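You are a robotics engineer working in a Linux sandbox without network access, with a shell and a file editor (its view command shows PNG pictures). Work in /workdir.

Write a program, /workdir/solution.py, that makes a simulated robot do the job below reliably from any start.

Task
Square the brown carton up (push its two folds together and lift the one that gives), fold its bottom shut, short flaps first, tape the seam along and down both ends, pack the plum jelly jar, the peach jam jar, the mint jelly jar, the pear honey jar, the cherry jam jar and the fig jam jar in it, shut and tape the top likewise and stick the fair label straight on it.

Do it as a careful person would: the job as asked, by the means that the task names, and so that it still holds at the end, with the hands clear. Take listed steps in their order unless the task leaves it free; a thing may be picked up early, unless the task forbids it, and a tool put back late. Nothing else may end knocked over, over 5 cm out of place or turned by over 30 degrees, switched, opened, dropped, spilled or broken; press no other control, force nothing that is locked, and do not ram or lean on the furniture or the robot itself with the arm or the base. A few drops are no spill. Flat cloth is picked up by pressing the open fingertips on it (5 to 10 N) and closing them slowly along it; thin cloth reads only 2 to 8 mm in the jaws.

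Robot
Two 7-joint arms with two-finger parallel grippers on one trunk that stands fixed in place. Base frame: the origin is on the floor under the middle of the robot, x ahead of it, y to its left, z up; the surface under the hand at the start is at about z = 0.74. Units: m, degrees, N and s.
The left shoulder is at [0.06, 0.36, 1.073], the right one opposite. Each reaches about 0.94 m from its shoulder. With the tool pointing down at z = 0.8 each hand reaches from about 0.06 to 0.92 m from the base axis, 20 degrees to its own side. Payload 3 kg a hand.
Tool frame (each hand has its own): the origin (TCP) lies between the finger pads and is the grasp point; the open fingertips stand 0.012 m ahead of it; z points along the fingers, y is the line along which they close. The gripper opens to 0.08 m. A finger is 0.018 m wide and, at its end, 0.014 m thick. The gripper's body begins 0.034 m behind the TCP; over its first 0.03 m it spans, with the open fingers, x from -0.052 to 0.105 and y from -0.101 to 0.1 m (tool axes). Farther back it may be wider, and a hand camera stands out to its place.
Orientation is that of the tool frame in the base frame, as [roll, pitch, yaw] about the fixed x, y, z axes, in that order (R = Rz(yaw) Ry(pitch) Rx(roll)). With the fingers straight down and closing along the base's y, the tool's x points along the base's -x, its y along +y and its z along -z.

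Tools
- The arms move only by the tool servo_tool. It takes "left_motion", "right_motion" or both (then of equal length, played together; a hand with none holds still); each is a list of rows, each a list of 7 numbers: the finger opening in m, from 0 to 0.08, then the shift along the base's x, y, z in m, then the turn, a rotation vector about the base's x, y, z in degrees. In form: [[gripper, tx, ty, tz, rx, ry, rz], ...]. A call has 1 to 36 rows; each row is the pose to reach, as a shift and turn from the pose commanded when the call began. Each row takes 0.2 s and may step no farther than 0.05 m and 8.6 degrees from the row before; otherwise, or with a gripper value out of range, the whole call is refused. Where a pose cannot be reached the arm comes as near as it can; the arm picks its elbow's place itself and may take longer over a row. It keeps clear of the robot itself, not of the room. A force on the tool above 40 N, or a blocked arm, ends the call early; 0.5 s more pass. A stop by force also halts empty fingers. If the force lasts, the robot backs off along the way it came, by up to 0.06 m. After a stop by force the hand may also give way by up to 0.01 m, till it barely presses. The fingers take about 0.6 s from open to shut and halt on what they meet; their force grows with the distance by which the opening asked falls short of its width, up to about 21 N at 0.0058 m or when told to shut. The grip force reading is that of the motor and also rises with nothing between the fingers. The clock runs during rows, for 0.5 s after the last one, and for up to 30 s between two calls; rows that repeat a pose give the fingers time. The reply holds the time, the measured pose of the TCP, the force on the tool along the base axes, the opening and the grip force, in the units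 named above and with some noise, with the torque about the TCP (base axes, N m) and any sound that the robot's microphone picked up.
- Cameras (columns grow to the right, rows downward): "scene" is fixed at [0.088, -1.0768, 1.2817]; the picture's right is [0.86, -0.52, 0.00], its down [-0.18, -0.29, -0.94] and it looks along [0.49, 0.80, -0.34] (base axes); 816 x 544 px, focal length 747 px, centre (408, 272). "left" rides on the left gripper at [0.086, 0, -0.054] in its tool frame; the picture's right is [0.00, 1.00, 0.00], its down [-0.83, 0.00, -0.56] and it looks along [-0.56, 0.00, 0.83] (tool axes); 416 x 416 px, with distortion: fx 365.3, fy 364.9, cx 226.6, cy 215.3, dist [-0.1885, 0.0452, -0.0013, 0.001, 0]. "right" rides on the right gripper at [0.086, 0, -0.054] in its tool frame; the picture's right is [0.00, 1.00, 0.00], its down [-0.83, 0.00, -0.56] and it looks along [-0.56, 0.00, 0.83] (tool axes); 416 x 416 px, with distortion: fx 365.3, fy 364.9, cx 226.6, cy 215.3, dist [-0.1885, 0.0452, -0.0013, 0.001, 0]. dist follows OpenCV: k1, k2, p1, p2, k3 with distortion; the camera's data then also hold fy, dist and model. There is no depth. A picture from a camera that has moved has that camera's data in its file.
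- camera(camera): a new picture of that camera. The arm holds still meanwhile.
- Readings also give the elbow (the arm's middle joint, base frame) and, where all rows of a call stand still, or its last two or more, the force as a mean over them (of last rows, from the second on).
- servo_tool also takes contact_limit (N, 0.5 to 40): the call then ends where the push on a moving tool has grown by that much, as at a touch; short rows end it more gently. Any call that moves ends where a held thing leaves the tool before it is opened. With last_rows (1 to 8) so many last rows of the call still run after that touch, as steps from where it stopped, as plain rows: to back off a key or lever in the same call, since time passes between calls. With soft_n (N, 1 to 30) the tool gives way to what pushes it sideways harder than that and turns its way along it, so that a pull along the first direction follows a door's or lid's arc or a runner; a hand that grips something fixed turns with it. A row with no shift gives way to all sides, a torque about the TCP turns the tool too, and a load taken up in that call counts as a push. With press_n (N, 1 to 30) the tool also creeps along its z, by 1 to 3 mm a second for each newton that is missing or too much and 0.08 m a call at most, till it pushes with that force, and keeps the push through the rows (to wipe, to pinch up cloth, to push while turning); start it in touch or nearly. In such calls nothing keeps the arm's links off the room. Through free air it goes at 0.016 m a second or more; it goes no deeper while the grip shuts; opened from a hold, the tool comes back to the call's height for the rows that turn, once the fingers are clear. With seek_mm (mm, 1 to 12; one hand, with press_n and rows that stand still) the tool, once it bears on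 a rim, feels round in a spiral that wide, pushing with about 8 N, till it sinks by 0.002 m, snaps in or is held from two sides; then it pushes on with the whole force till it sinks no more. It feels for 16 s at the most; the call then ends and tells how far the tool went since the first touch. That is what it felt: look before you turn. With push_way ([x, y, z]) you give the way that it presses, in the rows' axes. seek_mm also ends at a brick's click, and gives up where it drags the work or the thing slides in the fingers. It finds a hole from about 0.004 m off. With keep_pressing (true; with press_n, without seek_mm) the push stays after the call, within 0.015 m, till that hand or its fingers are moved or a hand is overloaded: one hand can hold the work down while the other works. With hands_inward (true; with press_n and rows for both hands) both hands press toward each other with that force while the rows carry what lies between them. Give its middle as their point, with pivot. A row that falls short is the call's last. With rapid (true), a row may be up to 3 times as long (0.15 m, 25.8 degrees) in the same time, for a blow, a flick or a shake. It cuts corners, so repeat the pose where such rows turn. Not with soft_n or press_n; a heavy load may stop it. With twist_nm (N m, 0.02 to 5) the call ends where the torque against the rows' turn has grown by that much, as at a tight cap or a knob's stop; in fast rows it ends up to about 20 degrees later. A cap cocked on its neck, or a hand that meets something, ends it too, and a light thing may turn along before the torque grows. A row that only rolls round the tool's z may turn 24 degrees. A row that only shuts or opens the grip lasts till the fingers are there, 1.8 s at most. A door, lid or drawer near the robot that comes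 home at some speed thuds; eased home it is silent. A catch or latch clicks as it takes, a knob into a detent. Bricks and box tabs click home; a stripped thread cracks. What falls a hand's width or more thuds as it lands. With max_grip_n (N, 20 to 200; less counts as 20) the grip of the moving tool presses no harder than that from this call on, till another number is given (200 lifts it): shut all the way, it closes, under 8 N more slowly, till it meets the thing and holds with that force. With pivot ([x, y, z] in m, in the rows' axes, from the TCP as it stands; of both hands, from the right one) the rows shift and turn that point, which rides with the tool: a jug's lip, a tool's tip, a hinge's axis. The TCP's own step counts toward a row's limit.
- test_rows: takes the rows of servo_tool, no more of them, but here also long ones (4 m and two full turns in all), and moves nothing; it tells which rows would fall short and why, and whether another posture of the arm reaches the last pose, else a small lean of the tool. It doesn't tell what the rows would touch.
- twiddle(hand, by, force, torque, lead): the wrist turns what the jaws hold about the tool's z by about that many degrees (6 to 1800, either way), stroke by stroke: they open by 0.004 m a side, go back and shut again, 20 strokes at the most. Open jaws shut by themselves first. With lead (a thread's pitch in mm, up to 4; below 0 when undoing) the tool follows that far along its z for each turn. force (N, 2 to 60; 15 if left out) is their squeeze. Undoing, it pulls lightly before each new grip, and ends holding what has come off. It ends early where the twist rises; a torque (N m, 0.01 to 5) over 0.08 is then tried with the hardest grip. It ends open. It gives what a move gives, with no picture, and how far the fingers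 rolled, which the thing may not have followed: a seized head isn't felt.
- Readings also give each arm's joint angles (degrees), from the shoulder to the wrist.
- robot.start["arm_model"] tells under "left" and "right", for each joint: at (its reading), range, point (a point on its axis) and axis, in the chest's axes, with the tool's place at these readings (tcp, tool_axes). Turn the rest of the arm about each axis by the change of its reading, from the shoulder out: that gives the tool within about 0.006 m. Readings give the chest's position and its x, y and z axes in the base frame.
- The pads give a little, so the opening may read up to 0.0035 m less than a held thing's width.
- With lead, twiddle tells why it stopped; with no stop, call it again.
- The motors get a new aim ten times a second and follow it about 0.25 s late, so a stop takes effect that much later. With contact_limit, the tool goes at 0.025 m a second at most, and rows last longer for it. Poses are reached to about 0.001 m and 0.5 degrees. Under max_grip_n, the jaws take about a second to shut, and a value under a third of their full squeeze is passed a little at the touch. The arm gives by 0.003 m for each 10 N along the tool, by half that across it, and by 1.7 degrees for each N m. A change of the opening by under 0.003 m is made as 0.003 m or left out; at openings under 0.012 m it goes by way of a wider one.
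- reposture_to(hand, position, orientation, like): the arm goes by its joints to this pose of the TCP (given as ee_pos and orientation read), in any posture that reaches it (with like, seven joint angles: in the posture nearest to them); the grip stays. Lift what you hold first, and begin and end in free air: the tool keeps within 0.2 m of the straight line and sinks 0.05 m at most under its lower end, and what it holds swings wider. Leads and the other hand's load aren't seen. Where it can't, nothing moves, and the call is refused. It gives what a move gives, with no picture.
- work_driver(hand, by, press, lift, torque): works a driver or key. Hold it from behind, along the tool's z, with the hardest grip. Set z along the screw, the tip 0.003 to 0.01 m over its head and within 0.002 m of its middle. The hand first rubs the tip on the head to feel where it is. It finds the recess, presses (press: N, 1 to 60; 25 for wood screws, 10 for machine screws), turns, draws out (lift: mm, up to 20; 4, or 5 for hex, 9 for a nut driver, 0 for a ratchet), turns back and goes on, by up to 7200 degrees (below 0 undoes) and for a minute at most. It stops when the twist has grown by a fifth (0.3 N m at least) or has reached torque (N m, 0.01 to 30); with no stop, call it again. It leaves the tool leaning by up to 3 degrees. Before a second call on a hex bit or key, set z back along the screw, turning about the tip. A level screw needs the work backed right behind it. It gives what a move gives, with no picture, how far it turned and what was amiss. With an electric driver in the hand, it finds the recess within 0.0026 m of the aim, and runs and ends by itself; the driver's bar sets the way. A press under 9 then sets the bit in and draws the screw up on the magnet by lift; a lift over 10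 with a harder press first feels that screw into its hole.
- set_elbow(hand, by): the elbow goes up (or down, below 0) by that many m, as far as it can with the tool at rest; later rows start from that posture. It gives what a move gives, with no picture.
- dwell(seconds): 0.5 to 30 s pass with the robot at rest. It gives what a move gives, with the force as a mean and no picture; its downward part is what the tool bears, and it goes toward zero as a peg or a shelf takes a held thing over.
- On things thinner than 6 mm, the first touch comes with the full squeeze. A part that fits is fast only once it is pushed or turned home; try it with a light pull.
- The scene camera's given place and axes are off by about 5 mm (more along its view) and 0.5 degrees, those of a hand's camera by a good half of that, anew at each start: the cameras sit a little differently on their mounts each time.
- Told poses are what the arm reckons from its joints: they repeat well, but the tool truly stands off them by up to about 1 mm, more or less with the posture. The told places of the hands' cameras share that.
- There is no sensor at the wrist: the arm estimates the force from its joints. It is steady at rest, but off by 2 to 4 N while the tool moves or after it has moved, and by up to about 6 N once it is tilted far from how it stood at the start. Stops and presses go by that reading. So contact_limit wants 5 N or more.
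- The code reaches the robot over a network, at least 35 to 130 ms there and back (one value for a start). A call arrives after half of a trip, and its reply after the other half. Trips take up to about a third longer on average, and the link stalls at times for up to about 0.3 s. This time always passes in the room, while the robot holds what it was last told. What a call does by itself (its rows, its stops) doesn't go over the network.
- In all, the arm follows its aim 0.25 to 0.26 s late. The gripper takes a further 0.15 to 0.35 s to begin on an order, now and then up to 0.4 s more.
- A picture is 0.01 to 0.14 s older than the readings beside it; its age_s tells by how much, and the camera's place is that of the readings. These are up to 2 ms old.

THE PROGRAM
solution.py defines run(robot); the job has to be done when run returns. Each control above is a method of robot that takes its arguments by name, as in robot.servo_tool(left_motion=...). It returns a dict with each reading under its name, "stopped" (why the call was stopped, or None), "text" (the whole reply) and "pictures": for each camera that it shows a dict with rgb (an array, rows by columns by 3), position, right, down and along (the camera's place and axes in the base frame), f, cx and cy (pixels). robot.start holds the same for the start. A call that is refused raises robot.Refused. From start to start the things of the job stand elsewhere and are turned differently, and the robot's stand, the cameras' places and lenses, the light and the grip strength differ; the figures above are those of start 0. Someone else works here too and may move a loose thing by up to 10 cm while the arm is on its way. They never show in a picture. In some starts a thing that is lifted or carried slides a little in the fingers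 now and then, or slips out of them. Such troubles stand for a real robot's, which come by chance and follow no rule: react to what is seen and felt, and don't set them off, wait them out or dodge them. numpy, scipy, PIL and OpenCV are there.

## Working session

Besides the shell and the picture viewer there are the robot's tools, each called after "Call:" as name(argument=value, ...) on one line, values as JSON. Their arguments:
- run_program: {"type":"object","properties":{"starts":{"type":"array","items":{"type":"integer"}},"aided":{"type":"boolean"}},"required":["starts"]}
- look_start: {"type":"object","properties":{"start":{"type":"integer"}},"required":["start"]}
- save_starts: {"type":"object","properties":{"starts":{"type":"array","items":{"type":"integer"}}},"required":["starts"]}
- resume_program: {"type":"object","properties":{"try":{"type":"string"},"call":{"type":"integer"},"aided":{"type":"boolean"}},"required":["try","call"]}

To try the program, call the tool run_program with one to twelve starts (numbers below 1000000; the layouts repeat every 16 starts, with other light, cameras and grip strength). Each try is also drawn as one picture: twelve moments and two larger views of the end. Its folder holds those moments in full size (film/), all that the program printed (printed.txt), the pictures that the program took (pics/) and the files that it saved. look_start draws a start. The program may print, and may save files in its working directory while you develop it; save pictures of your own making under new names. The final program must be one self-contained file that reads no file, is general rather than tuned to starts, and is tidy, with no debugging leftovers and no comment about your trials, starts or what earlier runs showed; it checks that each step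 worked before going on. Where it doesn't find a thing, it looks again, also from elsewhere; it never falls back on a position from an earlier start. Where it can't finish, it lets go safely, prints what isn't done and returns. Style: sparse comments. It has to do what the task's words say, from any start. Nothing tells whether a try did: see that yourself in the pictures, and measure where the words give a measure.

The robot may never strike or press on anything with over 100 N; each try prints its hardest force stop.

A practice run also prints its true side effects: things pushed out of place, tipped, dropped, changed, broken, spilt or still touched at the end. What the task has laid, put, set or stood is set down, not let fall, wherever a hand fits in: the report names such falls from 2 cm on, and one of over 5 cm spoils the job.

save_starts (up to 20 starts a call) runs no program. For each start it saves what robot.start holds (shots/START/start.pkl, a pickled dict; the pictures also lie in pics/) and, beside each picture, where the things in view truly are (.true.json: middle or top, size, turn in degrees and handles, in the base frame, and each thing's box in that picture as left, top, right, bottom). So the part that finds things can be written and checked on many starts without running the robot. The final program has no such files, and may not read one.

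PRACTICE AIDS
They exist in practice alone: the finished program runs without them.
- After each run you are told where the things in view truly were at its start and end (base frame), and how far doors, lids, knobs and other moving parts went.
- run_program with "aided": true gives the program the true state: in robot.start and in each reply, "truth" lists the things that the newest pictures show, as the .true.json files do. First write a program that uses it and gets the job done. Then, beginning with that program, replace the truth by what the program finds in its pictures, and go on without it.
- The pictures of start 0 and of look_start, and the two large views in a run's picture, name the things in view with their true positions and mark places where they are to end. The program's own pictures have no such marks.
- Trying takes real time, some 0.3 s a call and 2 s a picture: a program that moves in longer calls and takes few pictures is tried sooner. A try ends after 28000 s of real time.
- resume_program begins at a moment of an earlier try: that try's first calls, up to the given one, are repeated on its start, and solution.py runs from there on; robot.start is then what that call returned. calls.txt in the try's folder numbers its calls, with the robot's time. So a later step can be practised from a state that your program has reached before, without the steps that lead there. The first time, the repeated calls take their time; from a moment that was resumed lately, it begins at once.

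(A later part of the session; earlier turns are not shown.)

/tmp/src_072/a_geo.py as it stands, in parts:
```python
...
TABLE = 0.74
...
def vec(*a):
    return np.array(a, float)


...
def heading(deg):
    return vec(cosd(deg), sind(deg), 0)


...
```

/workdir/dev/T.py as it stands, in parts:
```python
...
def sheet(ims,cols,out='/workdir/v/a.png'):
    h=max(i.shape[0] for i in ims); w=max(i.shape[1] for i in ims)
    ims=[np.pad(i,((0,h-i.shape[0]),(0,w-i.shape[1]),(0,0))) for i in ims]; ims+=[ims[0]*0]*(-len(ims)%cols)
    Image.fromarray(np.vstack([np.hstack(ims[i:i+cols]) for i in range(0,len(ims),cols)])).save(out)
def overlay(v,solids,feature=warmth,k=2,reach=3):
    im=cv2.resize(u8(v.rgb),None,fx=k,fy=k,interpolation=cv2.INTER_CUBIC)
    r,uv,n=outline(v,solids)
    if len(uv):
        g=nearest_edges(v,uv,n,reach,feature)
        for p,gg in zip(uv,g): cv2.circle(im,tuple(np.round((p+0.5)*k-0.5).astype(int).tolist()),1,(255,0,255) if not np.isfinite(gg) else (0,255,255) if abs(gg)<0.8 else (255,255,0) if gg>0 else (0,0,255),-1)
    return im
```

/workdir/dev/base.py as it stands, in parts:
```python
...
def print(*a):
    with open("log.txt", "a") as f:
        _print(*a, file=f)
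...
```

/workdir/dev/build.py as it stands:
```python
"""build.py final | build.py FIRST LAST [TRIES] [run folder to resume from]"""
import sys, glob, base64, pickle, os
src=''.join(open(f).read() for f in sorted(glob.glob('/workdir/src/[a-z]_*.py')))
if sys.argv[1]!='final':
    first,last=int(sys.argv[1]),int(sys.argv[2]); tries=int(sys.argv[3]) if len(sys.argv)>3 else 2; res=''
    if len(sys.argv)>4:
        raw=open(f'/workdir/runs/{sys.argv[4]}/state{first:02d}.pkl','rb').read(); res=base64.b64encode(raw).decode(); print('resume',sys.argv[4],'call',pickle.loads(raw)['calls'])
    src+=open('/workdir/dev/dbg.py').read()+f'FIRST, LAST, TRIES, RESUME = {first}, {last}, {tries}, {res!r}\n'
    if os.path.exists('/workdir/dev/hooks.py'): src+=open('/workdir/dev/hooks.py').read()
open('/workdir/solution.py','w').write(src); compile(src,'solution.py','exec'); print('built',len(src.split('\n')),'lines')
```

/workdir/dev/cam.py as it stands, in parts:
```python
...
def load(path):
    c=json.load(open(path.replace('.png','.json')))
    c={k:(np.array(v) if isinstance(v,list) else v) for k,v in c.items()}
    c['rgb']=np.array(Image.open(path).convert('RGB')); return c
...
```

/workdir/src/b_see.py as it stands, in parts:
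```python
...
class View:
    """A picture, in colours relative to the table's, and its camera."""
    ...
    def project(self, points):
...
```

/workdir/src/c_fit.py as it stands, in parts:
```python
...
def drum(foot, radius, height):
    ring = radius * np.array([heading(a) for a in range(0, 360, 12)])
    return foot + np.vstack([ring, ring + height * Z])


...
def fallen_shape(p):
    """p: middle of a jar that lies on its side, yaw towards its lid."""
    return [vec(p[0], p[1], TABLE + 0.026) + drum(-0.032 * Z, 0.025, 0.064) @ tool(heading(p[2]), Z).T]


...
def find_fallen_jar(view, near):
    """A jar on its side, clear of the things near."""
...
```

```bash
cd /workdir && cat dev/tfall.py dev/T.py && ls runs | tail -20 && ls runs/074_start6 && grep -v '^  #' runs/074_start6/log.txt | cut -c1-260
```

```text
exec(open('/workdir/dev/T.py').read())
import pickle
_fs=fallen_score; S=[]
def fallen_score(v,m,y):
    r=_fs(v,m,y); S.append(np.c_[r,m,np.full(len(r),y)]); return r
rows=[]
for run in sys.argv[1:]:
    L=pickle.load(open(f'/workdir/runs/{run}/ly.pkl','rb')); known={}; seen=set()
    for e in L: known.update({t['name']:t for t in e['T'] if 'jar' not in t['name']})
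    for e in L:
        known.update({t['name']:t for t in e['T']})
        key=str([np.round(e['pic']['position'],2),e['T']])
        if key in seen: continue
        seen.add(key)
        v=View(e['pic']); lying=[t for t in known.values() if 'jar' in t['name'] and t['tilt']>60]
        up=[t for t in known.values() if 'jar' in t['name'] and t['tilt']<60]
        near=[drum(vec(*t['centre']),0.026,0) for t in up]
        if 'fair label' in known: t=known['fair label']; near+=feeder_shape([*t['centre'][:2],t['yaw']+90])
        if 'red tape gun' in known: t=known['red tape gun']; near+=gun_shape([*(np.array(t['centre'])-turn(Z,t['yaw'])@vec(0.068,0.015,0))[:2],t['yaw'],0.054])
        S.clear(); t0=time.time(); f=find_fallen_jar(v,near); dt=time.time()-t0
        A=np.vstack(S+[np.zeros((1,4))]); A=A[np.argsort(-A[:,0])][:400]
        good=lambda a:any(apart(a[1:],t['centre'])<0.015 and abs(nearest_turn(a[3]-t['yaw']-90,0,180))<35 for t in lying)
        true=max([a[0] for a in A if good(a)],default=0); false=max([a[0] for a in A if not good(a) and room(a[1:],near)>0.018],default=0)
        vis=[t['name'][:4] for t in lying if v.shows(v.project(np.array(t['centre'])),35)]
        msg='-'
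        if f is not None:
            t=min(lying,key=lambda t:apart(f,t['centre']),default=None)
            msg='FALSE %s'%f if t is None or apart(f,t['centre'])>0.02 else 'err %.0f %.0f %.0f'%(*((f[:2]-t['centre'][:2])*1000),nearest_turn(f[2]-t['yaw']-90,0,360))
        if vis or f is not None or false>0.35: rows.append('%s %s %s T%.2f F%.2f %.1fs %s'%(run[2:].replace('_start','/'),'c' if v.eye[2]<1.1 else 's',','.join(vis),true,false,dt,msg))
for i in range(0,len(rows),3): print(' | '.join(r.ljust(46) for r in rows[i:i+3]))
import sys, json, glob, time
from PIL import Image
import numpy as np
np.set_printoptions(precision=4,suppress=True,linewidth=200)
for f in sorted(glob.glob('/workdir/src/[a-z]_*.py')): exec(compile(open(f).read(),f,'exec'))
def pic(path):
    c=json.load(open(path.replace('.png','.json'))); c['rgb']=np.array(Image.open(path).convert('RGB')); return c
def u8(rgb,k=140): return np.clip(rgb*k,0,255).astype(np.uint8)
def sheet(ims,cols,out='/workdir/v/a.png'):
    h=max(i.shape[0] for i in ims); w=max(i.shape[1] for i in ims)
    ims=[np.pad(i,((0,h-i.shape[0]),(0,w-i.shape[1]),(0,0))) for i in ims]; ims+=[ims[0]*0]*(-len(ims)%cols)
    Image.fromarray(np.vstack([np.hstack(ims[i:i+cols]) for i in range(0,len(ims),cols)])).save(out)
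def overlay(v,solids,feature=warmth,k=2,reach=3):
    im=cv2.resize(u8(v.rgb),None,fx=k,fy=k,interpolation=cv2.INTER_CUBIC)
    r,uv,n=outline(v,solids)
    if len(uv):
        g=nearest_edges(v,uv,n,reach,feature)
        for p,gg in zip(uv,g): cv2.circle(im,tuple(np.round((p+0.5)*k-0.5).astype(int).tolist()),1,(255,0,255) if not np.isfinite(gg) else (0,255,255) if abs(gg)<0.8 else (255,255,0) if gg>0 else (0,0,255),-1)
    return im
069_start7
069_start9
070_start7
071_start7
072_start112
072_start113
072_start114
072_start115
072_start116
072_start117
072_start118
072_start119
072_start120
072_start121
073_start12
073_start2
073_start7
074_start0
074_start5
074_start6
calls.txt
film
film.png
log.txt
ly.pkl
pics
printed.txt
solution.py
trouble: stopped in row 1 (left hand): the held thing left the tool; the commanded pose is now the measured one
   found [  0.6928   0.1641 178.672 ]
   found [  0.6899   0.1588 170.2998]
   grip (np.float64(170.29982226026152), np.float64(0.0), 0.051) [([0.693, 0.162, 0.766], -4.0)]
trouble: stopped in row 5 (left hand): the held thing left the tool; the commanded pose is now the measured one
   found [  0.6861   0.1513 160.1168]
   found [  0.6829   0.1479 159.0055]
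   grip (np.float64(159.00554846705717), np.float64(0.0), 0.051) [([0.686, 0.151, 0.766], -17.0)]
   found [  0.6295   0.1679 189.7895]
trouble: a jar had fallen over
trouble: stopped in row 3 (right hand): the held thing left the tool; the commanded pose is now the measured one
trouble: stopped in row 1 (right hand): the held thing left the tool; the commanded pose is now the measured one
===== left 2 [0.6457 0.4419] 90 99.15027303929988
   found [ 0.6462  0.4344 -0.0114]
   found [0.6432 0.4416 9.8149]
   grip (np.float64(189.81486948541414), np.float64(0.0), 0.051) [([0.646, 0.442, 0.765], 9.0), ([0.707, -0.285, 0.77], -70.0)]
   found [  0.6293   0.3691 270.749 ]
   grip (np.float64(180.74900468341912), np.float64(0.0), 0.065) [([0.63, 0.368, 0.765], 269.0), ([0.707, -0.285, 0.77], -70.0)]
   found None
   found [  0.6286   0.3671 178.5002]
trouble: a jar had fallen over
   found None
   found None
   found None
   found None
   found None
   found None
   found None
   found None
   found None
   found None
trouble: not all jars are in sight
   found None
   found None
   found None
   found None
   found None
   found None
   found None
   found None
   found None
   found None
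trouble: not all jars are in sight
   found None
   found None
   found None
   found None
   found None
   found None
   found None
   found None
   found None
   found None
trouble: not all jars are in sight
   found None
   found None
   found None
   found None
   found None
   found None
   found None
   found None
   found None
   found None
trouble: not all jars are in sight
RESULT None [([0.761, 0.52], 0), ([0.682, 0.52], 0), ([0.608, 0.371], 0), ([0.707, -0.285], 81), ([0.749, -0.32], 0), ([0.861, -0.343], 0)]
```

```bash
cd /workdir
python dev/build.py final && python -m pyflakes solution.py 2>/dev/null; awk 'length>130' solution.py | wc -l; nproc; free -g
```

```text
built 1470 lines
2
2
               total        used        free      shared  buff/cache   available
Mem:               3           0           3           0           0           3
Swap:              0           0           0
```

```bash
cd /workdir && cat > /tmp/chk.py <<'E'
exec(open('/workdir/dev/T.py').read())
import pickle
L=pickle.load(open('/workdir/runs/074_start6/ly.pkl','rb')); ims=[]; seen=set()
for e in L:
    key=str([np.round(e['pic']['position'],2)])
    if key in seen or e['h']!='right': continue
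    seen.add(key)
    v=View(e['pic'])
    f=find_fallen_jar(v,[drum(vec(0.749,-0.32,0),0.026,0),drum(vec(0.861,-0.343,0),0.026,0)]); print(v.eye,f)
    if f is None: continue
    im=overlay(v,fallen_shape(f),k=4)
    a,b=v.project(np.array([vec(*f[:2],TABLE+0.026),vec(*f[:2],TABLE+0.026)+0.06*heading(f[2])]))*4
    cv2.arrowedLine(im,tuple(a.astype(int).tolist()),tuple(b.astype(int).tolist()),(0,0,255),1)
    x,y=a.astype(int); ims.append(np.pad(im,((200,200),(200,200),(0,0)))[y:y+400,x:x+400])
sheet(ims,3)
E
python /tmp/chk.py
```

```text
[ 0.6133 -0.3994  1.1547] [ 0.7067 -0.2837 70.3246]
[ 0.4347 -0.4493  1.1544] [ 0.7082 -0.2837 59.951 ]
[ 0.5141 -0.3484  1.2141] [ 0.7085 -0.2837 69.9345]
[ 0.5142 -0.5499  1.2143] None
[ 0.5136 -0.1685  1.2139] [ 0.7106 -0.2879 70.0429]
[ 0.4351 -0.4494  1.1538] [ 0.7082 -0.2838 60.0022]
[ 0.5136 -0.5504  1.215 ] None
[ 0.5144 -0.1715  1.2152] [ 0.7125 -0.288  70.0424]
[ 0.6143 -0.3991  1.1553] [ 0.7067 -0.2838 70.2046]
[ 0.4343 -0.4498  1.1551] [ 0.7124 -0.2837 59.8134]
```

View /workdir/v/a.png

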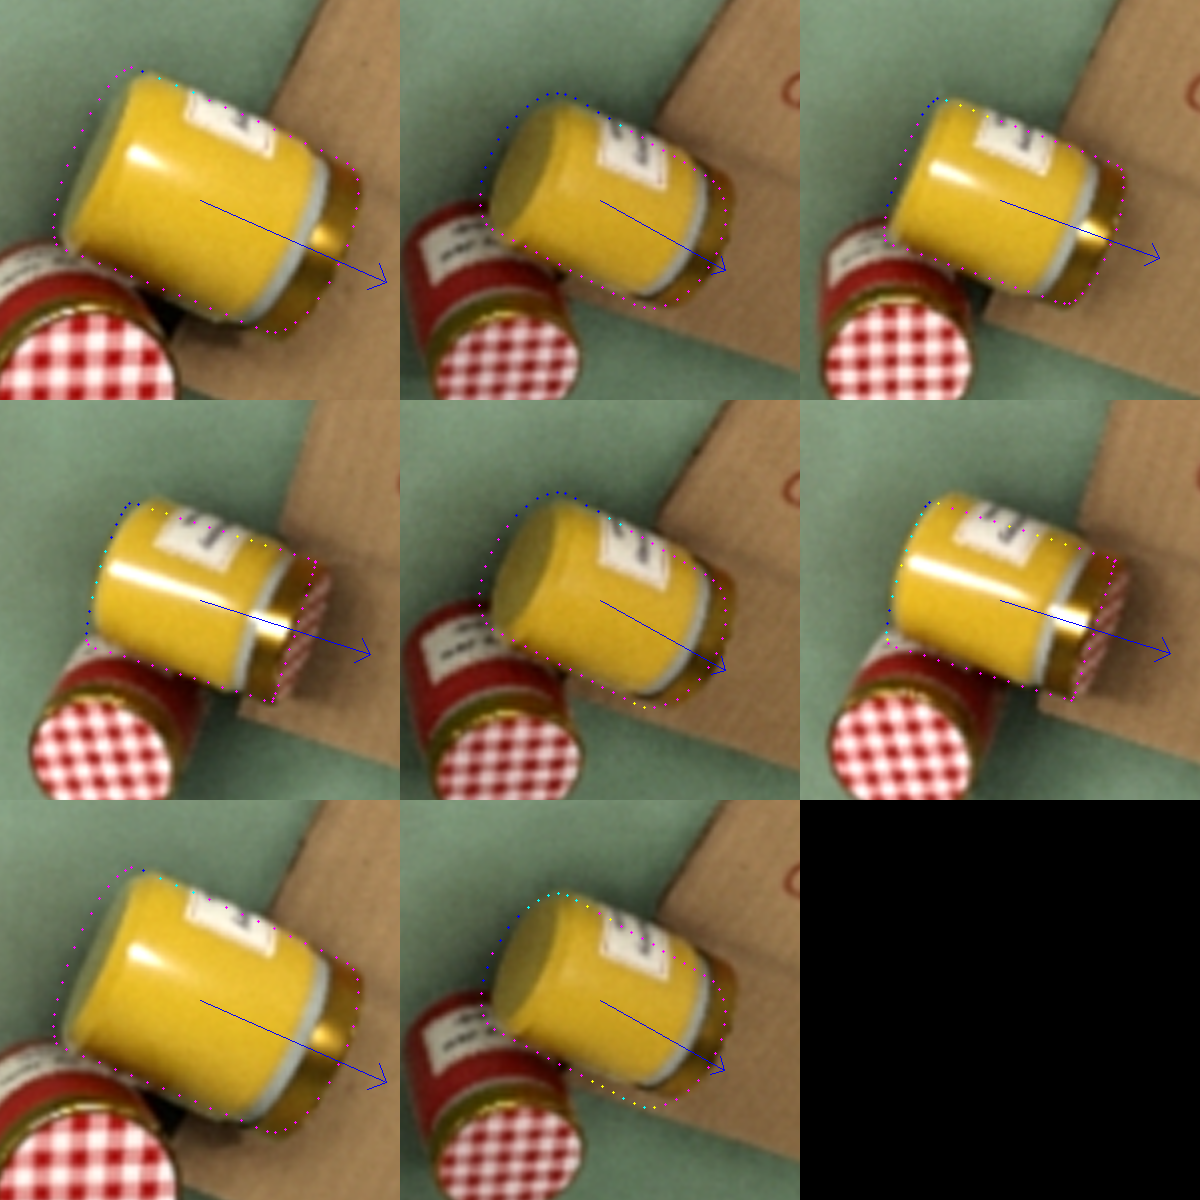

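Call:
run_program(starts=[128,129,130,131,132,133,134,135,136,137])

```text
start 128: the program ran to its end; ended at 915 s after 479 calls; force stops 0; side effects: none; picture: runs/075_start128/film.png
truly, at the start (base frame, m): brown carton middle [0.719, 0.002, 0.742], turned -93.0 degrees; plum jelly jar middle [0.672, 0.185, 0.772], turned -42.0 degrees; brown carton inside top [0.679, 0.004, 0.816], turned -93.0 degrees; peach jam jar middle [0.769, 0.168, 0.772], turned -33.0 degrees; mint jelly jar middle [0.875, 0.124, 0.772], turned -79.0 degrees; pear honey jar middle [0.666, -0.368, 0.772], turned -82.0 degrees; cherry jam jar middle [0.765, -0.308, 0.772], turned -82.0 degrees; fig jam jar middle [0.758, -0.384, 0.772], turned -98.0 degrees; fair label middle [0.89, 0.277, 0.815], turned -66.0 degrees; brown carton back bottom flap middle [0.63, -0.139, 0.751], turned to 0.0 degrees (shut 90.0, open 0.0); brown carton right bottom flap middle [0.632, -0.172, 0.744], turned to -0.0 degrees (shut 90.0, open 0.0); brown carton left bottom flap middle [0.642, 0.038, 0.748], turned to 0.0 degrees (shut 90.0, open 0.0); brown carton back wall middle [0.712, -0.143, 0.751], turned to 178.0 degrees (shut 90.0, open 0.0); brown carton front bottom flap middle [0.636, 0.006, 0.742], turned to 0.0 degrees (shut 90.0, open 0.0); brown carton right wall middle [0.71, -0.176, 0.744], turned to 2.0 degrees (shut 90.0, open 0.0); brown carton left wall middle [0.72, 0.035, 0.748], turned to 2.0 degrees (shut 90.0, open 0.0)
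truly, at the end (base frame, m): brown carton middle [0.665, -0.174, 0.787], turned 172.0 degrees; fair label middle [0.676, -0.066, 0.835], turned -98.0 degrees; red tape gun middle [0.736, -0.517, 0.769], turned -7.0 degrees; brown carton front top flap middle [0.669, -0.137, 0.833], turned to 90.2 degrees (shut 90.0, open 0.0)
truly, parts that move: brown carton back bottom flap turns from 90 (shut) to 0 (open) degrees: 0 at the start, -4.8 to 90.4 on the way, 90 at the end; brown carton right bottom flap turns from 90 (shut) to 0 (open) degrees: -0 at the start, -0 to 155.7 on the way, 89.7 at the end; brown carton left bottom flap turns from 90 (shut) to 0 (open) degrees: 0 at the start, 0 to 155.2 on the way, 89.7 at the end; brown carton back wall turns from 90 (shut) to 0 (open) degrees: 178 at the start, 45 to 178 on the way, 92.6 at the end; brown carton front bottom flap turns from 90 (shut) to 0 (open) degrees: 0 at the start, -1.5 to 90.4 on the way, 90.1 at the end; brown carton right wall turns from 90 (shut) to 0 (open) degrees: 2 at the start, 2 to 135 on the way, 87.4 at the end; brown carton left wall turns from 90 (shut) to 0 (open) degrees: 2 at the start, 2 to 91.9 on the way, 87.4 at the end; brown carton right top flap turns from 90 (shut) to 0 (open) degrees: -0 at the start, -109.9 to 95.5 on the way, 89.9 at the end
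Trouble in taping the bottom: stopped in row 5 (right hand): the held thing left the tool; the commanded pose is now the measured one

start 129: the program ran to its end; ended at 872 s after 455 calls; force stops 0; side effects: none; picture: runs/075_start129/film.png
truly, at the start (base frame, m): brown carton middle [0.713, -0.048, 0.742], turned -100.0 degrees; plum jelly jar middle [0.63, 0.162, 0.772], turned -56.0 degrees; brown carton inside top [0.674, -0.041, 0.816], turned -100.0 degrees; peach jam jar middle [0.731, 0.165, 0.772], turned -32.0 degrees; mint jelly jar middle [0.911, 0.106, 0.772], turned -48.0 degrees; pear honey jar middle [0.666, -0.329, 0.772], turned -147.0 degrees; cherry jam jar middle [0.75, -0.342, 0.772], turned -90.0 degrees; fig jam jar middle [0.853, -0.341, 0.772], turned -105.0 degrees; fair label middle [0.645, 0.315, 0.815], turned -107.0 degrees; brown carton right bottom flap middle [0.605, -0.209, 0.744], turned to -0.0 degrees (shut 90.0, open 0.0); brown carton back bottom flap middle [0.606, -0.176, 0.751], turned to 0.0 degrees (shut 90.0, open 0.0); label feeder middle [0.677, 0.305, 0.777], turned -107.0 degrees; brown carton back wall middle [0.688, -0.19, 0.751], turned to 178.0 degrees (shut 90.0, open 0.0); brown carton left bottom flap middle [0.641, -0.002, 0.748], turned to 0.0 degrees (shut 90.0, open 0.0); brown carton back top flap middle [0.769, -0.205, 0.751], turned to 0.0 degrees (shut 90.0, open 0.0); brown carton front bottom flap middle [0.631, -0.034, 0.742], turned to 0.0 degrees (shut 90.0, open 0.0)
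truly, at the end (base frame, m): brown carton middle [0.663, -0.171, 0.787], turned 171.0 degrees; fair label middle [0.676, -0.064, 0.835], turned -99.0 degrees; label feeder middle [0.677, 0.305, 0.777], turned -107.0 degrees; brown carton front top flap middle [0.669, -0.134, 0.833], turned to 90.2 degrees (shut 90.0, open 0.0); red tape gun middle [0.833, -0.498, 0.769], turned -15.0 degrees
truly, parts that move: brown carton right bottom flap turns from 90 (shut) to 0 (open) degrees: -0 at the start, -0 to 153.7 on the way, 89.7 at the end; brown carton back bottom flap turns from 90 (shut) to 0 (open) degrees: 0 at the start, -5.8 to 90.4 on the way, 90 at the end; brown carton back wall turns from 90 (shut) to 0 (open) degrees: 178 at the start, 45 to 178 on the way, 92.6 at the end; brown carton left bottom flap turns from 90 (shut) to 0 (open) degrees: 0 at the start, 0 to 154.4 on the way, 89.7 at the end; brown carton back top flap turns from 90 (shut) to 0 (open) degrees: 0 at the start, -114.1 to 90.3 on the way, 90.2 at the end; brown carton front bottom flap turns from 90 (shut) to 0 (open) degrees: 0 at the start, -1.4 to 90.4 on the way, 90.1 at the end; brown carton right wall turns from 90 (shut) to 0 (open) degrees: 2 at the start, 2 to 135 on the way, 87.4 at the end; brown carton left wall turns from 90 (shut) to 0 (open) degrees: 2 at the start, 2 to 91.9 on the way, 87.4 at the end

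start 130: the program ran to its end; ended at 964 s after 512 calls; force stops 0; side effects: none; picture: runs/075_start130/film.png
truly, at the start (base frame, m): brown carton middle [0.685, -0.031, 0.742], turned -81.0 degrees; plum jelly jar middle [0.648, 0.153, 0.772], turned -34.0 degrees; brown carton inside top [0.646, -0.037, 0.816], turned -81.0 degrees; peach jam jar middle [0.764, 0.15, 0.772], turned -50.0 degrees; mint jelly jar middle [0.853, 0.153, 0.772], turned -96.0 degrees; pear honey jar middle [0.644, -0.349, 0.772], turned -134.0 degrees; cherry jam jar middle [0.747, -0.308, 0.772], turned -104.0 degrees; fig jam jar middle [0.859, -0.342, 0.772], turned -105.0 degrees; fair label middle [0.7, 0.273, 0.815], turned -69.0 degrees; label feeder middle [0.731, 0.285, 0.777], turned -69.0 degrees; brown carton left wall middle [0.68, 0.001, 0.748], turned to 2.0 degrees (shut 90.0, open 0.0); brown carton left bottom flap middle [0.603, -0.011, 0.748], turned to 0.0 degrees (shut 90.0, open 0.0); brown carton left top flap middle [0.758, 0.014, 0.748], turned to 0.0 degrees (shut 90.0, open 0.0); brown carton back bottom flap middle [0.626, -0.187, 0.751], turned to 0.0 degrees (shut 90.0, open 0.0); brown carton right bottom flap middle [0.635, -0.218, 0.744], turned to -0.0 degrees (shut 90.0, open 0.0); brown carton front bottom flap middle [0.604, -0.044, 0.742], turned to 0.0 degrees (shut 90.0, open 0.0)
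truly, at the end (base frame, m): brown carton middle [0.667, -0.171, 0.787], turned 172.0 degrees; fair label middle [0.681, -0.065, 0.835], turned -99.0 degrees; label feeder middle [0.731, 0.285, 0.777], turned -69.0 degrees; red tape gun middle [0.817, -0.484, 0.769], turned 4.0 degrees; brown carton front top flap middle [0.672, -0.135, 0.833], turned to 90.2 degrees (shut 90.0, open 0.0)
truly, parts that move: brown carton left wall turns from 90 (shut) to 0 (open) degrees: 2 at the start, 2 to 91.9 on the way, 87.3 at the end; brown carton left bottom flap turns from 90 (shut) to 0 (open) degrees: 0 at the start, 0 to 155.1 on the way, 89.7 at the end; brown carton left top flap turns from 90 (shut) to 0 (open) degrees: 0 at the start, -104.6 to 97 on the way, 89.9 at the end; brown carton back bottom flap turns from 90 (shut) to 0 (open) degrees: 0 at the start, -6.4 to 90.4 on the way, 90 at the end; brown carton right bottom flap turns from 90 (shut) to 0 (open) degrees: -0 at the start, -0 to 155.6 on the way, 89.7 at the end; brown carton front bottom flap turns from 90 (shut) to 0 (open) degrees: 0 at the start, -1.4 to 90.4 on the way, 90.1 at the end; brown carton back wall turns from 90 (shut) to 0 (open) degrees: 178 at the start, 45 to 178 on the way, 92.6 at the end; brown carton front top flap turns from 90 (shut) to 0 (open) degrees: 0 at the start, -114.5 to 90.3 on the way, 90.2 at the end
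Trouble in taping the bottom: stopped in row 6 (right hand): the held thing left the tool; the commanded pose is now the measured one
Trouble in packing the jars: a jar isn't where it was

start 131: the program ran to its end; ended at 933 s after 495 calls; force stops 1, the hardest at 40 N; side effects: none; picture: runs/075_start131/film.png
truly, at the start (base frame, m): brown carton middle [0.739, -0.021, 0.742], turned -103.0 degrees; plum jelly jar middle [0.649, 0.18, 0.772], turned -40.0 degrees; brown carton inside top [0.701, -0.012, 0.816], turned -103.0 degrees; peach jam jar middle [0.764, 0.143, 0.772], turned -53.0 degrees; mint jelly jar middle [0.873, 0.166, 0.772], turned -63.0 degrees; pear honey jar middle [0.631, -0.362, 0.772], turned -118.0 degrees; cherry jam jar middle [0.754, -0.315, 0.772], turned -97.0 degrees; fig jam jar middle [0.876, -0.304, 0.772], turned -99.0 degrees; fair label middle [0.773, 0.3, 0.815], turned -62.0 degrees; brown carton right bottom flap middle [0.622, -0.176, 0.744], turned to -0.0 degrees (shut 90.0, open 0.0); brown carton back bottom flap middle [0.626, -0.143, 0.751], turned to 0.0 degrees (shut 90.0, open 0.0); brown carton back wall middle [0.706, -0.162, 0.751], turned to 178.0 degrees (shut 90.0, open 0.0); brown carton front bottom flap middle [0.659, -0.002, 0.742], turned to 0.0 degrees (shut 90.0, open 0.0); brown carton back top flap middle [0.787, -0.181, 0.751], turned to 0.0 degrees (shut 90.0, open 0.0); brown carton left bottom flap middle [0.67, 0.028, 0.748], turned to 0.0 degrees (shut 90.0, open 0.0); label feeder middle [0.802, 0.315, 0.777], turned -62.0 degrees
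truly, at the end (base frame, m): brown carton middle [0.67, -0.177, 0.787], turned 171.0 degrees; fair label middle [0.683, -0.069, 0.835], turned -99.0 degrees; label feeder middle [0.802, 0.315, 0.777], turned -62.0 degrees; brown carton front top flap middle [0.676, -0.14, 0.833], turned to 90.2 degrees (shut 90.0, open 0.0); red tape gun middle [0.823, -0.506, 0.769], turned -9.0 degrees
truly, parts that move: brown carton right bottom flap turns from 90 (shut) to 0 (open) degrees: -0 at the start, -0.1 to 154.1 on the way, 89.7 at the end; brown carton back bottom flap turns from 90 (shut) to 0 (open) degrees: 0 at the start, -6.1 to 90.4 on the way, 90 at the end; brown carton back wall turns from 90 (shut) to 0 (open) degrees: 178 at the start, 45 to 178 on the way, 92.6 at the end; brown carton front bottom flap turns from 90 (shut) to 0 (open) degrees: 0 at the start, -1.5 to 90.4 on the way, 90.1 at the end; brown carton back top flap turns from 90 (shut) to 0 (open) degrees: 0 at the start, -115.1 to 90.3 on the way, 90.2 at the end; brown carton left bottom flap turns from 90 (shut) to 0 (open) degrees: 0 at the start, 0 to 153.9 on the way, 89.7 at the end; brown carton left wall turns from 90 (shut) to 0 (open) degrees: 2 at the start, 2 to 91.9 on the way, 87.4 at the end; brown carton left top flap turns from 90 (shut) to 0 (open) degrees: 0 at the start, -110.3 to 97.8 on the way, 89.9 at the end
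Trouble in making room round the carton: stopped in row 1 (right hand): the force on the tool changed by as much as was asked; the commanded pose now lies on the row's line, as far along as the tool got
Trouble in squaring the carton: stopped in row 29 (left hand): the force on the tool passed its limit at 40 N (the readings are from after the stop); the commanded pose is now the measured one

start 132: the program ran to its end; ended at 848 s after 451 calls; force stops 0; side effects: none; picture: runs/075_start132/film.png
truly, at the start (base frame, m): brown carton middle [0.756, -0.047, 0.742], turned -83.0 degrees; plum jelly jar middle [0.643, 0.131, 0.772], turned -72.0 degrees; brown carton inside top [0.717, -0.052, 0.816], turned -83.0 degrees; peach jam jar middle [0.735, 0.136, 0.772], turned -49.0 degrees; mint jelly jar middle [0.846, 0.132, 0.772], turned -64.0 degrees; pear honey jar middle [0.632, -0.333, 0.772], turned -85.0 degrees; cherry jam jar middle [0.734, -0.338, 0.772], turned -129.0 degrees; fig jam jar middle [0.84, -0.372, 0.772], turned -98.0 degrees; fair label middle [0.774, 0.278, 0.815], turned -71.0 degrees; label feeder middle [0.805, 0.289, 0.777], turned -71.0 degrees; brown carton back bottom flap middle [0.692, -0.201, 0.751], turned to 0.0 degrees (shut 90.0, open 0.0); brown carton right bottom flap middle [0.7, -0.233, 0.744], turned to -0.0 degrees (shut 90.0, open 0.0); brown carton right wall middle [0.778, -0.224, 0.744], turned to 2.0 degrees (shut 90.0, open 0.0); brown carton back wall middle [0.774, -0.191, 0.751], turned to 178.0 degrees (shut 90.0, open 0.0); red tape gun middle [0.758, -0.495, 0.769], turned 0.0 degrees; brown carton front bottom flap middle [0.674, -0.058, 0.742], turned to 0.0 degrees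 (shut 90.0, open 0.0)
truly, at the end (base frame, m): brown carton middle [0.675, -0.172, 0.787], turned 172.0 degrees; fair label middle [0.688, -0.063, 0.835], turned -99.0 degrees; red tape gun middle [0.759, -0.495, 0.769], turned 0.0 degrees; label feeder middle [0.805, 0.289, 0.777], turned -71.0 degrees; brown carton front top flap middle [0.68, -0.136, 0.833], turned to 90.2 degrees (shut 90.0, open 0.0)
truly, parts that move: brown carton back bottom flap turns from 90 (shut) to 0 (open) degrees: 0 at the start, -5.9 to 90.5 on the way, 90 at the end; brown carton right bottom flap turns from 90 (shut) to 0 (open) degrees: -0 at the start, -0 to 156 on the way, 89.7 at the end; brown carton right wall turns from 90 (shut) to 0 (open) degrees: 2 at the start, 2 to 135 on the way, 87.5 at the end; brown carton back wall turns from 90 (shut) to 0 (open) degrees: 178 at the start, 45 to 178 on the way, 92.5 at the end; brown carton front bottom flap turns from 90 (shut) to 0 (open) degrees: 0 at the start, -1.5 to 90.4 on the way, 90.1 at the end; brown carton left bottom flap turns from 90 (shut) to 0 (open) degrees: 0 at the start, 0 to 153.7 on the way, 89.7 at the end; brown carton left wall turns from 90 (shut) to 0 (open) degrees: 2 at the start, 2 to 91.9 on the way, 87.5 at the end; brown carton left top flap turns from 90 (shut) to 0 (open) degrees: 0 at the start, -107.1 to 97.5 on the way, 89.9 at the end

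start 133: the program ran to its end; ended at 346 s after 296 calls; force stops 0; side effects: none; picture: runs/075_start133/film.png
truly, at the start (base frame, m): brown carton middle [0.68, -0.083, 0.742], turned -64.0 degrees; plum jelly jar middle [0.613, 0.165, 0.772], turned -62.0 degrees; brown carton inside top [0.645, -0.1, 0.816], turned -64.0 degrees; peach jam jar middle [0.698, 0.151, 0.772], turned -18.0 degrees; mint jelly jar middle [0.903, 0.122, 0.772], turned -97.0 degrees; pear honey jar middle [0.609, -0.306, 0.772], turned -129.0 degrees; cherry jam jar middle [0.739, -0.364, 0.772], turned -91.0 degrees; fig jam jar middle [0.857, -0.364, 0.772], turned -139.0 degrees; fair label middle [0.878, 0.289, 0.815], turned -111.0 degrees; brown carton back bottom flap middle [0.669, -0.25, 0.751], turned to 0.0 degrees (shut 90.0, open 0.0); brown carton right bottom flap middle [0.686, -0.277, 0.744], turned to -0.0 degrees (shut 90.0, open 0.0); brown carton back wall middle [0.743, -0.214, 0.751], turned to 178.0 degrees (shut 90.0, open 0.0); brown carton front bottom flap middle [0.606, -0.119, 0.742], turned to 0.0 degrees (shut 90.0, open 0.0); brown carton left bottom flap middle [0.595, -0.088, 0.748], turned to 0.0 degrees (shut 90.0, open 0.0); brown carton left wall middle [0.666, -0.054, 0.748], turned to 2.0 degrees (shut 90.0, open 0.0); brown carton left top flap middle [0.737, -0.02, 0.748], turned to 0.0 degrees (shut 90.0, open 0.0)
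truly, at the end (base frame, m): brown carton middle [0.68, -0.083, 0.742], turned -64.0 degrees; plum jelly jar middle [0.761, 0.52, 0.772], turned -42.0 degrees; brown carton inside top [0.645, -0.1, 0.816], turned -64.0 degrees; peach jam jar middle [0.68, 0.52, 0.772], turned 0.0 degrees; mint jelly jar middle [0.977, 0.158, 0.772], turned -98.0 degrees; pear honey jar middle [0.609, -0.306, 0.772], turned -129.0 degrees; cherry jam jar middle [0.739, -0.364, 0.772], turned -91.0 degrees; fig jam jar middle [0.857, -0.364, 0.772], turned -139.0 degrees; fair label middle [0.878, 0.289, 0.815], turned -111.0 degrees; brown carton right bottom flap middle [0.686, -0.277, 0.744], turned to -0.0 degrees (shut 90.0, open 0.0); brown carton back bottom flap middle [0.669, -0.25, 0.751], turned to 0.0 degrees (shut 90.0, open 0.0); red tape gun middle [0.835, -0.492, 0.769], turned -2.0 degrees
truly, parts that move: brown carton back bottom flap turns from 90 (shut) to 0 (open) degrees: 0 at the start, 0 to 0 on the way, 0 at the end; brown carton right bottom flap turns from 90 (shut) to 0 (open) degrees: -0 at the start, -0 to -0 on the way, -0 at the end; brown carton back wall turns from 90 (shut) to 0 (open) degrees: 178 at the start, 178 to 178 on the way, 178 at the end; brown carton front bottom flap turns from 90 (shut) to 0 (open) degrees: 0 at the start, 0 to 0 on the way, 0 at the end; brown carton left bottom flap turns from 90 (shut) to 0 (open) degrees: 0 at the start, 0 to 0 on the way, 0 at the end; brown carton left wall turns from 90 (shut) to 0 (open) degrees: 2 at the start, 2 to 2 on the way, 2 at the end; brown carton left top flap turns from 90 (shut) to 0 (open) degrees: 0 at the start, 0 to 0 on the way, 0 at the end; brown carton back top flap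 turns from 90 (shut) to 0 (open) degrees: 0 at the start, 0 to 0 on the way, 0 at the end
Trouble in making room round the carton: the fingers missed a jar
Trouble in making room round the carton: left hand out of reach, approached as far as the arm can: row 3 (row 3: the arm is stretched; short by 0.022 m and 0.0 degrees)
Trouble in making room round the carton: left hand out of reach, approached as far as the arm can: row 3 (row 3: the arm is stretched; short by 0.022 m and 0.0 degrees)
Trouble in making room round the carton: left hand out of reach, approached as far as the arm can: row 3 (row 3: the arm is stretched; short by 0.022 m and 0.0 degrees)
Trouble in making room round the carton: left hand out of reach, approached as far as the arm can: row 3 (row 3: the arm is stretched; short by 0.022 m and 0.0 degrees)
Trouble in making room round the carton: left hand out of reach, approached as far as the arm can: row 2 (row 2: the arm is stretched; short by 0.003 m and 0.0 degrees)
Trouble in making room round the carton: left hand out of reach, approached as far as the arm can: row 2 (row 2: the arm is stretched; short by 0.003 m and 0.0 degrees)
Trouble in making room round the carton: left hand out of reach, approached as far as the arm can: row 3 (row 3: the arm is stretched; short by 0.022 m and 0.0 degrees)
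Trouble in making room round the carton: left hand out of reach, approached as far as the arm can: row 3 (row 3: the arm is stretched; short by 0.022 m and 0.0 degrees)
Trouble in making room round the carton: left hand out of reach, approached as far as the arm can: row 2 (row 2: the arm is stretched; short by 0.005 m and 0.0 degrees)
Trouble in making room round the carton: left hand out of reach, approached as far as the arm can: row 2 (row 2: the arm is stretched; short by 0.003 m and 0.0 degrees)
Trouble in making room round the carton: left hand out of reach, approached as far as the arm can: row 3 (row 3: the arm is stretched; short by 0.022 m and 0.0 degrees)
Not done: making room round the carton, checking the hand cameras, squaring the carton, standing it bottom up, folding the short bottom flaps, folding the long bottom flaps, taping the bottom, turning the carton over, opening the top, packing the jars, shutting the top, taping the top, sticking the label on

start 134: the program ran to its end; ended at 1014 s after 570 calls; force stops 0; side effects: none; picture: runs/075_start134/film.png
truly, at the start (base frame, m): brown carton middle [0.735, -0.015, 0.742], turned -110.0 degrees; plum jelly jar middle [0.659, 0.165, 0.772], turned -35.0 degrees; brown carton inside top [0.698, -0.001, 0.816], turned -110.0 degrees; peach jam jar middle [0.758, 0.156, 0.772], turned -46.0 degrees; mint jelly jar middle [0.859, 0.127, 0.772], turned -89.0 degrees; pear honey jar middle [0.667, -0.365, 0.772], turned -140.0 degrees; cherry jam jar middle [0.748, -0.321, 0.772], turned -87.0 degrees; fig jam jar middle [0.861, -0.343, 0.772], turned -101.0 degrees; fair label middle [0.795, 0.289, 0.815], turned -72.0 degrees; brown carton right bottom flap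 middle [0.6, -0.154, 0.744], turned to -0.0 degrees (shut 90.0, open 0.0); brown carton back bottom flap middle [0.608, -0.122, 0.751], turned to 0.0 degrees (shut 90.0, open 0.0); brown carton right wall middle [0.674, -0.181, 0.744], turned to 2.0 degrees (shut 90.0, open 0.0); brown carton back wall middle [0.685, -0.151, 0.751], turned to 178.0 degrees (shut 90.0, open 0.0); brown carton right top flap middle [0.748, -0.209, 0.744], turned to -0.0 degrees (shut 90.0, open 0.0); brown carton back top flap middle [0.763, -0.179, 0.751], turned to 0.0 degrees (shut 90.0, open 0.0); brown carton left bottom flap middle [0.673, 0.043, 0.748], turned to 0.0 degrees (shut 90.0, open 0.0)
truly, at the end (base frame, m): brown carton middle [0.662, -0.173, 0.787], turned 172.0 degrees; fair label middle [0.675, -0.065, 0.835], turned -98.0 degrees; label feeder middle [0.827, 0.3, 0.777], turned -72.0 degrees; brown carton front top flap middle [0.667, -0.136, 0.833], turned to 90.2 degrees (shut 90.0, open 0.0); red tape gun middle [0.825, -0.512, 0.769], turned -3.0 degrees
truly, parts that move: brown carton right bottom flap turns from 90 (shut) to 0 (open) degrees: -0 at the start, -0 to 155.9 on the way, 89.7 at the end; brown carton back bottom flap turns from 90 (shut) to 0 (open) degrees: 0 at the start, -4.7 to 90.5 on the way, 90 at the end; brown carton right wall turns from 90 (shut) to 0 (open) degrees: 2 at the start, 2 to 135 on the way, 87.5 at the end; brown carton back wall turns from 90 (shut) to 0 (open) degrees: 178 at the start, 45 to 178 on the way, 92.5 at the end; brown carton right top flap turns from 90 (shut) to 0 (open) degrees: -0 at the start, -112.8 to 96.4 on the way, 89.9 at the end; brown carton back top flap turns from 90 (shut) to 0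 (open) degrees: 0 at the start, -115.2 to 90.3 on the way, 90.2 at the end; brown carton left bottom flap turns from 90 (shut) to 0 (open) degrees: 0 at the start, 0 to 154.3 on the way, 89.7 at the end; brown carton front bottom flap turns from 90 (shut) to 0 (open) degrees: 0 at the start, -1.4 to 90.4 on the way, 90.1 at the end
Trouble in making room round the carton: a jar isn't where it was
Trouble in making room round the carton: stopped in row 3 (left hand): the held thing left the tool; the commanded pose is now the measured one
Trouble in packing the jars: stopped in row 3 (left hand): the held thing left the tool; the commanded pose is now the measured one
Trouble in packing the jars: stopped in row 4 (right hand): the held thing left the tool; the commanded pose is now the measured one

start 135: the program ran to its end; ended at 903 s after 471 calls; force stops 0; side effects: none; picture: runs/075_start135/film.png
truly, at the start (base frame, m): brown carton middle [0.726, -0.035, 0.742], turned -90.0 degrees; plum jelly jar middle [0.649, 0.133, 0.772], turned -65.0 degrees; brown carton inside top [0.686, -0.035, 0.816], turned -90.0 degrees; peach jam jar middle [0.741, 0.134, 0.772], turned -45.0 degrees; mint jelly jar middle [0.841, 0.15, 0.772], turned -67.0 degrees; pear honey jar middle [0.606, -0.353, 0.772], turned -117.0 degrees; cherry jam jar middle [0.748, -0.326, 0.772], turned -94.0 degrees; fig jam jar middle [0.886, -0.322, 0.772], turned -131.0 degrees; fair label middle [0.809, 0.292, 0.815], turned -66.0 degrees; brown carton right bottom flap middle [0.647, -0.212, 0.744], turned to -0.0 degrees (shut 90.0, open 0.0); brown carton back bottom flap middle [0.643, -0.18, 0.751], turned to 0.0 degrees (shut 90.0, open 0.0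); brown carton right wall middle [0.726, -0.213, 0.744], turned to 2.0 degrees (shut 90.0, open 0.0); brown carton back wall middle [0.726, -0.18, 0.751], turned to 178.0 degrees (shut 90.0, open 0.0); label feeder middle [0.839, 0.305, 0.777], turned -66.0 degrees; brown carton left bottom flap middle [0.647, -0.002, 0.748], turned to 0.0 degrees (shut 90.0, open 0.0); brown carton right top flap middle [0.804, -0.213, 0.744], turned to -0.0 degrees (shut 90.0, open 0.0)
truly, at the end (base frame, m): brown carton middle [0.664, -0.172, 0.787], turned 172.0 degrees; fair label middle [0.677, -0.065, 0.835], turned -98.0 degrees; label feeder middle [0.839, 0.305, 0.777], turned -66.0 degrees; brown carton front top flap middle [0.67, -0.136, 0.833], turned to 90.2 degrees (shut 90.0, open 0.0); red tape gun middle [0.842, -0.505, 0.769], turned 17.0 degrees
truly, parts that move: brown carton right bottom flap turns from 90 (shut) to 0 (open) degrees: -0 at the start, -0 to 153.2 on the way, 89.7 at the end; brown carton back bottom flap turns from 90 (shut) to 0 (open) degrees: 0 at the start, -5.5 to 90.4 on the way, 90 at the end; brown carton right wall turns from 90 (shut) to 0 (open) degrees: 2 at the start, 2 to 134.9 on the way, 87.4 at the end; brown carton back wall turns from 90 (shut) to 0 (open) degrees: 178 at the start, 45.1 to 178 on the way, 92.6 at the end; brown carton left bottom flap turns from 90 (shut) to 0 (open) degrees: 0 at the start, 0 to 154.6 on the way, 89.7 at the end; brown carton right top flap turns from 90 (shut) to 0 (open) degrees: -0 at the start, -109.2 to 95.6 on the way, 89.9 at the end; brown carton front bottom flap turns from 90 (shut) to 0 (open) degrees: 0 at the start, -1.5 to 90.4 on the way, 90.1 at the end; brown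 carton back top flap turns from 90 (shut) to 0 (open) degrees: 0 at the start, -114.4 to 90.3 on the way, 90.2 at the end
Trouble in making room round the carton: a jar isn't where it was

start 136: the program ran to its end; ended at 948 s after 536 calls; force stops 0; side effects: none; picture: runs/075_start136/film.png
truly, at the start (base frame, m): brown carton middle [0.712, -0.067, 0.742], turned -79.0 degrees; plum jelly jar middle [0.632, 0.163, 0.772], turned -55.0 degrees; brown carton inside top [0.673, -0.074, 0.816], turned -79.0 degrees; peach jam jar middle [0.744, 0.149, 0.772], turned -56.0 degrees; mint jelly jar middle [0.852, 0.137, 0.772], turned -85.0 degrees; pear honey jar middle [0.656, -0.355, 0.772], turned -138.0 degrees; cherry jam jar middle [0.755, -0.353, 0.772], turned -88.0 degrees; fig jam jar middle [0.898, -0.348, 0.772], turned -107.0 degrees; fair label middle [0.762, 0.269, 0.815], turned -70.0 degrees; brown carton back bottom flap middle [0.658, -0.225, 0.751], turned to 0.0 degrees (shut 90.0, open 0.0); brown carton right bottom flap middle [0.668, -0.256, 0.744], turned to -0.0 degrees (shut 90.0, open 0.0); brown carton left bottom flap middle [0.628, -0.05, 0.748], turned to 0.0 degrees (shut 90.0, open 0.0); brown carton left wall middle [0.705, -0.035, 0.748], turned to 2.0 degrees (shut 90.0, open 0.0); label feeder middle [0.793, 0.281, 0.777], turned -70.0 degrees; brown carton front bottom flap middle [0.631, -0.082, 0.742], turned to 0.0 degrees (shut 90.0, open 0.0); brown carton right wall middle [0.745, -0.241, 0.744], turned to 2.0 degrees (shut 90.0, open 0.0)
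truly, at the end (base frame, m): brown carton middle [0.671, -0.174, 0.787], turned 172.0 degrees; fair label middle [0.685, -0.066, 0.835], turned -99.0 degrees; label feeder middle [0.793, 0.281, 0.777], turned -70.0 degrees; red tape gun middle [0.751, -0.525, 0.769], turned -16.0 degrees; brown carton front top flap middle [0.677, -0.137, 0.833], turned to 90.2 degrees (shut 90.0, open 0.0)
truly, parts that move: brown carton back bottom flap turns from 90 (shut) to 0 (open) degrees: 0 at the start, -5.6 to 90.4 on the way, 90 at the end; brown carton right bottom flap turns from 90 (shut) to 0 (open) degrees: -0 at the start, -0 to 153.9 on the way, 89.7 at the end; brown carton left bottom flap turns from 90 (shut) to 0 (open) degrees: 0 at the start, 0 to 155.5 on the way, 89.7 at the end; brown carton left wall turns from 90 (shut) to 0 (open) degrees: 2 at the start, 2 to 90.7 on the way, 87.3 at the end; brown carton front bottom flap turns from 90 (shut) to 0 (open) degrees: 0 at the start, -2.5 to 90.4 on the way, 90.1 at the end; brown carton right wall turns from 90 (shut) to 0 (open) degrees: 2 at the start, 2 to 134.4 on the way, 87.3 at the end; brown carton back wall turns from 90 (shut) to 0 (open) degrees: 178 at the start, 45.6 to 178 on the way, 92.7 at the end; brown carton left top flap turns from 90 (shut) to 0 (open) degrees: 0 at the start, -106.6 to 96.9 on the way, 89.9 at the end
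Trouble in making room round the carton: stopped in row 3 (right hand): the held thing left the tool; the commanded pose is now the measured one
Trouble in packing the jars: stopped in row 4 (left hand): the held thing left the tool; the commanded pose is now the measured one
Trouble in packing the jars: stopped in row 3 (right hand): the held thing left the tool; the commanded pose is now the measured one

start 137: the program ran to its end; ended at 887 s after 455 calls; force stops 0; side effects: none; picture: runs/075_start137/film.png
truly, at the start (base frame, m): brown carton middle [0.75, -0.028, 0.742], turned -90.0 degrees; plum jelly jar middle [0.68, 0.143, 0.772], turned -65.0 degrees; brown carton inside top [0.71, -0.028, 0.816], turned -90.0 degrees; peach jam jar middle [0.766, 0.143, 0.772], turned -52.0 degrees; mint jelly jar middle [0.852, 0.143, 0.772], turned -74.0 degrees; pear honey jar middle [0.68, -0.343, 0.772], turned -120.0 degrees; cherry jam jar middle [0.766, -0.343, 0.772], turned -102.0 degrees; fig jam jar middle [0.852, -0.343, 0.772], turned -115.0 degrees; fair label middle [0.778, 0.27, 0.815], turned -90.0 degrees; brown carton right bottom flap middle [0.671, -0.205, 0.744], turned to -0.0 degrees (shut 90.0, open 0.0); brown carton back bottom flap middle [0.667, -0.173, 0.751], turned to 0.0 degrees (shut 90.0, open 0.0); brown carton right wall middle [0.75, -0.206, 0.744], turned to 2.0 degrees (shut 90.0, open 0.0); brown carton back wall middle [0.75, -0.173, 0.751], turned to 178.0 degrees (shut 90.0, open 0.0); label feeder middle [0.811, 0.27, 0.777], turned -90.0 degrees; brown carton left bottom flap middle [0.671, 0.005, 0.748], turned to 0.0 degrees (shut 90.0, open 0.0); brown carton front bottom flap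 middle [0.667, -0.028, 0.742], turned to 0.0 degrees (shut 90.0, open 0.0)
truly, at the end (base frame, m): brown carton middle [0.665, -0.17, 0.787], turned 172.0 degrees; fair label middle [0.677, -0.063, 0.835], turned -98.0 degrees; red tape gun middle [0.77, -0.475, 0.769], turned 0.0 degrees; label feeder middle [0.811, 0.27, 0.777], turned -90.0 degrees; brown carton front top flap middle [0.67, -0.134, 0.833], turned to 90.2 degrees (shut 90.0, open 0.0)
truly, parts that move: brown carton right bottom flap turns from 90 (shut) to 0 (open) degrees: -0 at the start, -0 to 154.6 on the way, 89.7 at the end; brown carton back bottom flap turns from 90 (shut) to 0 (open) degrees: 0 at the start, -5 to 90.4 on the way, 90 at the end; brown carton right wall turns from 90 (shut) to 0 (open) degrees: 2 at the start, 2 to 135 on the way, 87.4 at the end; brown carton back wall turns from 90 (shut) to 0 (open) degrees: 178 at the start, 45 to 178 on the way, 92.6 at the end; brown carton left bottom flap turns from 90 (shut) to 0 (open) degrees: 0 at the start, 0 to 153.6 on the way, 89.7 at the end; brown carton front bottom flap turns from 90 (shut) to 0 (open) degrees: 0 at the start, -1.5 to 90.3 on the way, 90.1 at the end; brown carton back top flap turns from 90 (shut) to 0 (open) degrees: 0 at the start, -115.5 to 90.3 on the way, 90.2 at the end; brown carton left wall turns from 90 (shut) to 0 (open) degrees: 2 at the start, 2 to 92 on the way, 87.4 at the end
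```

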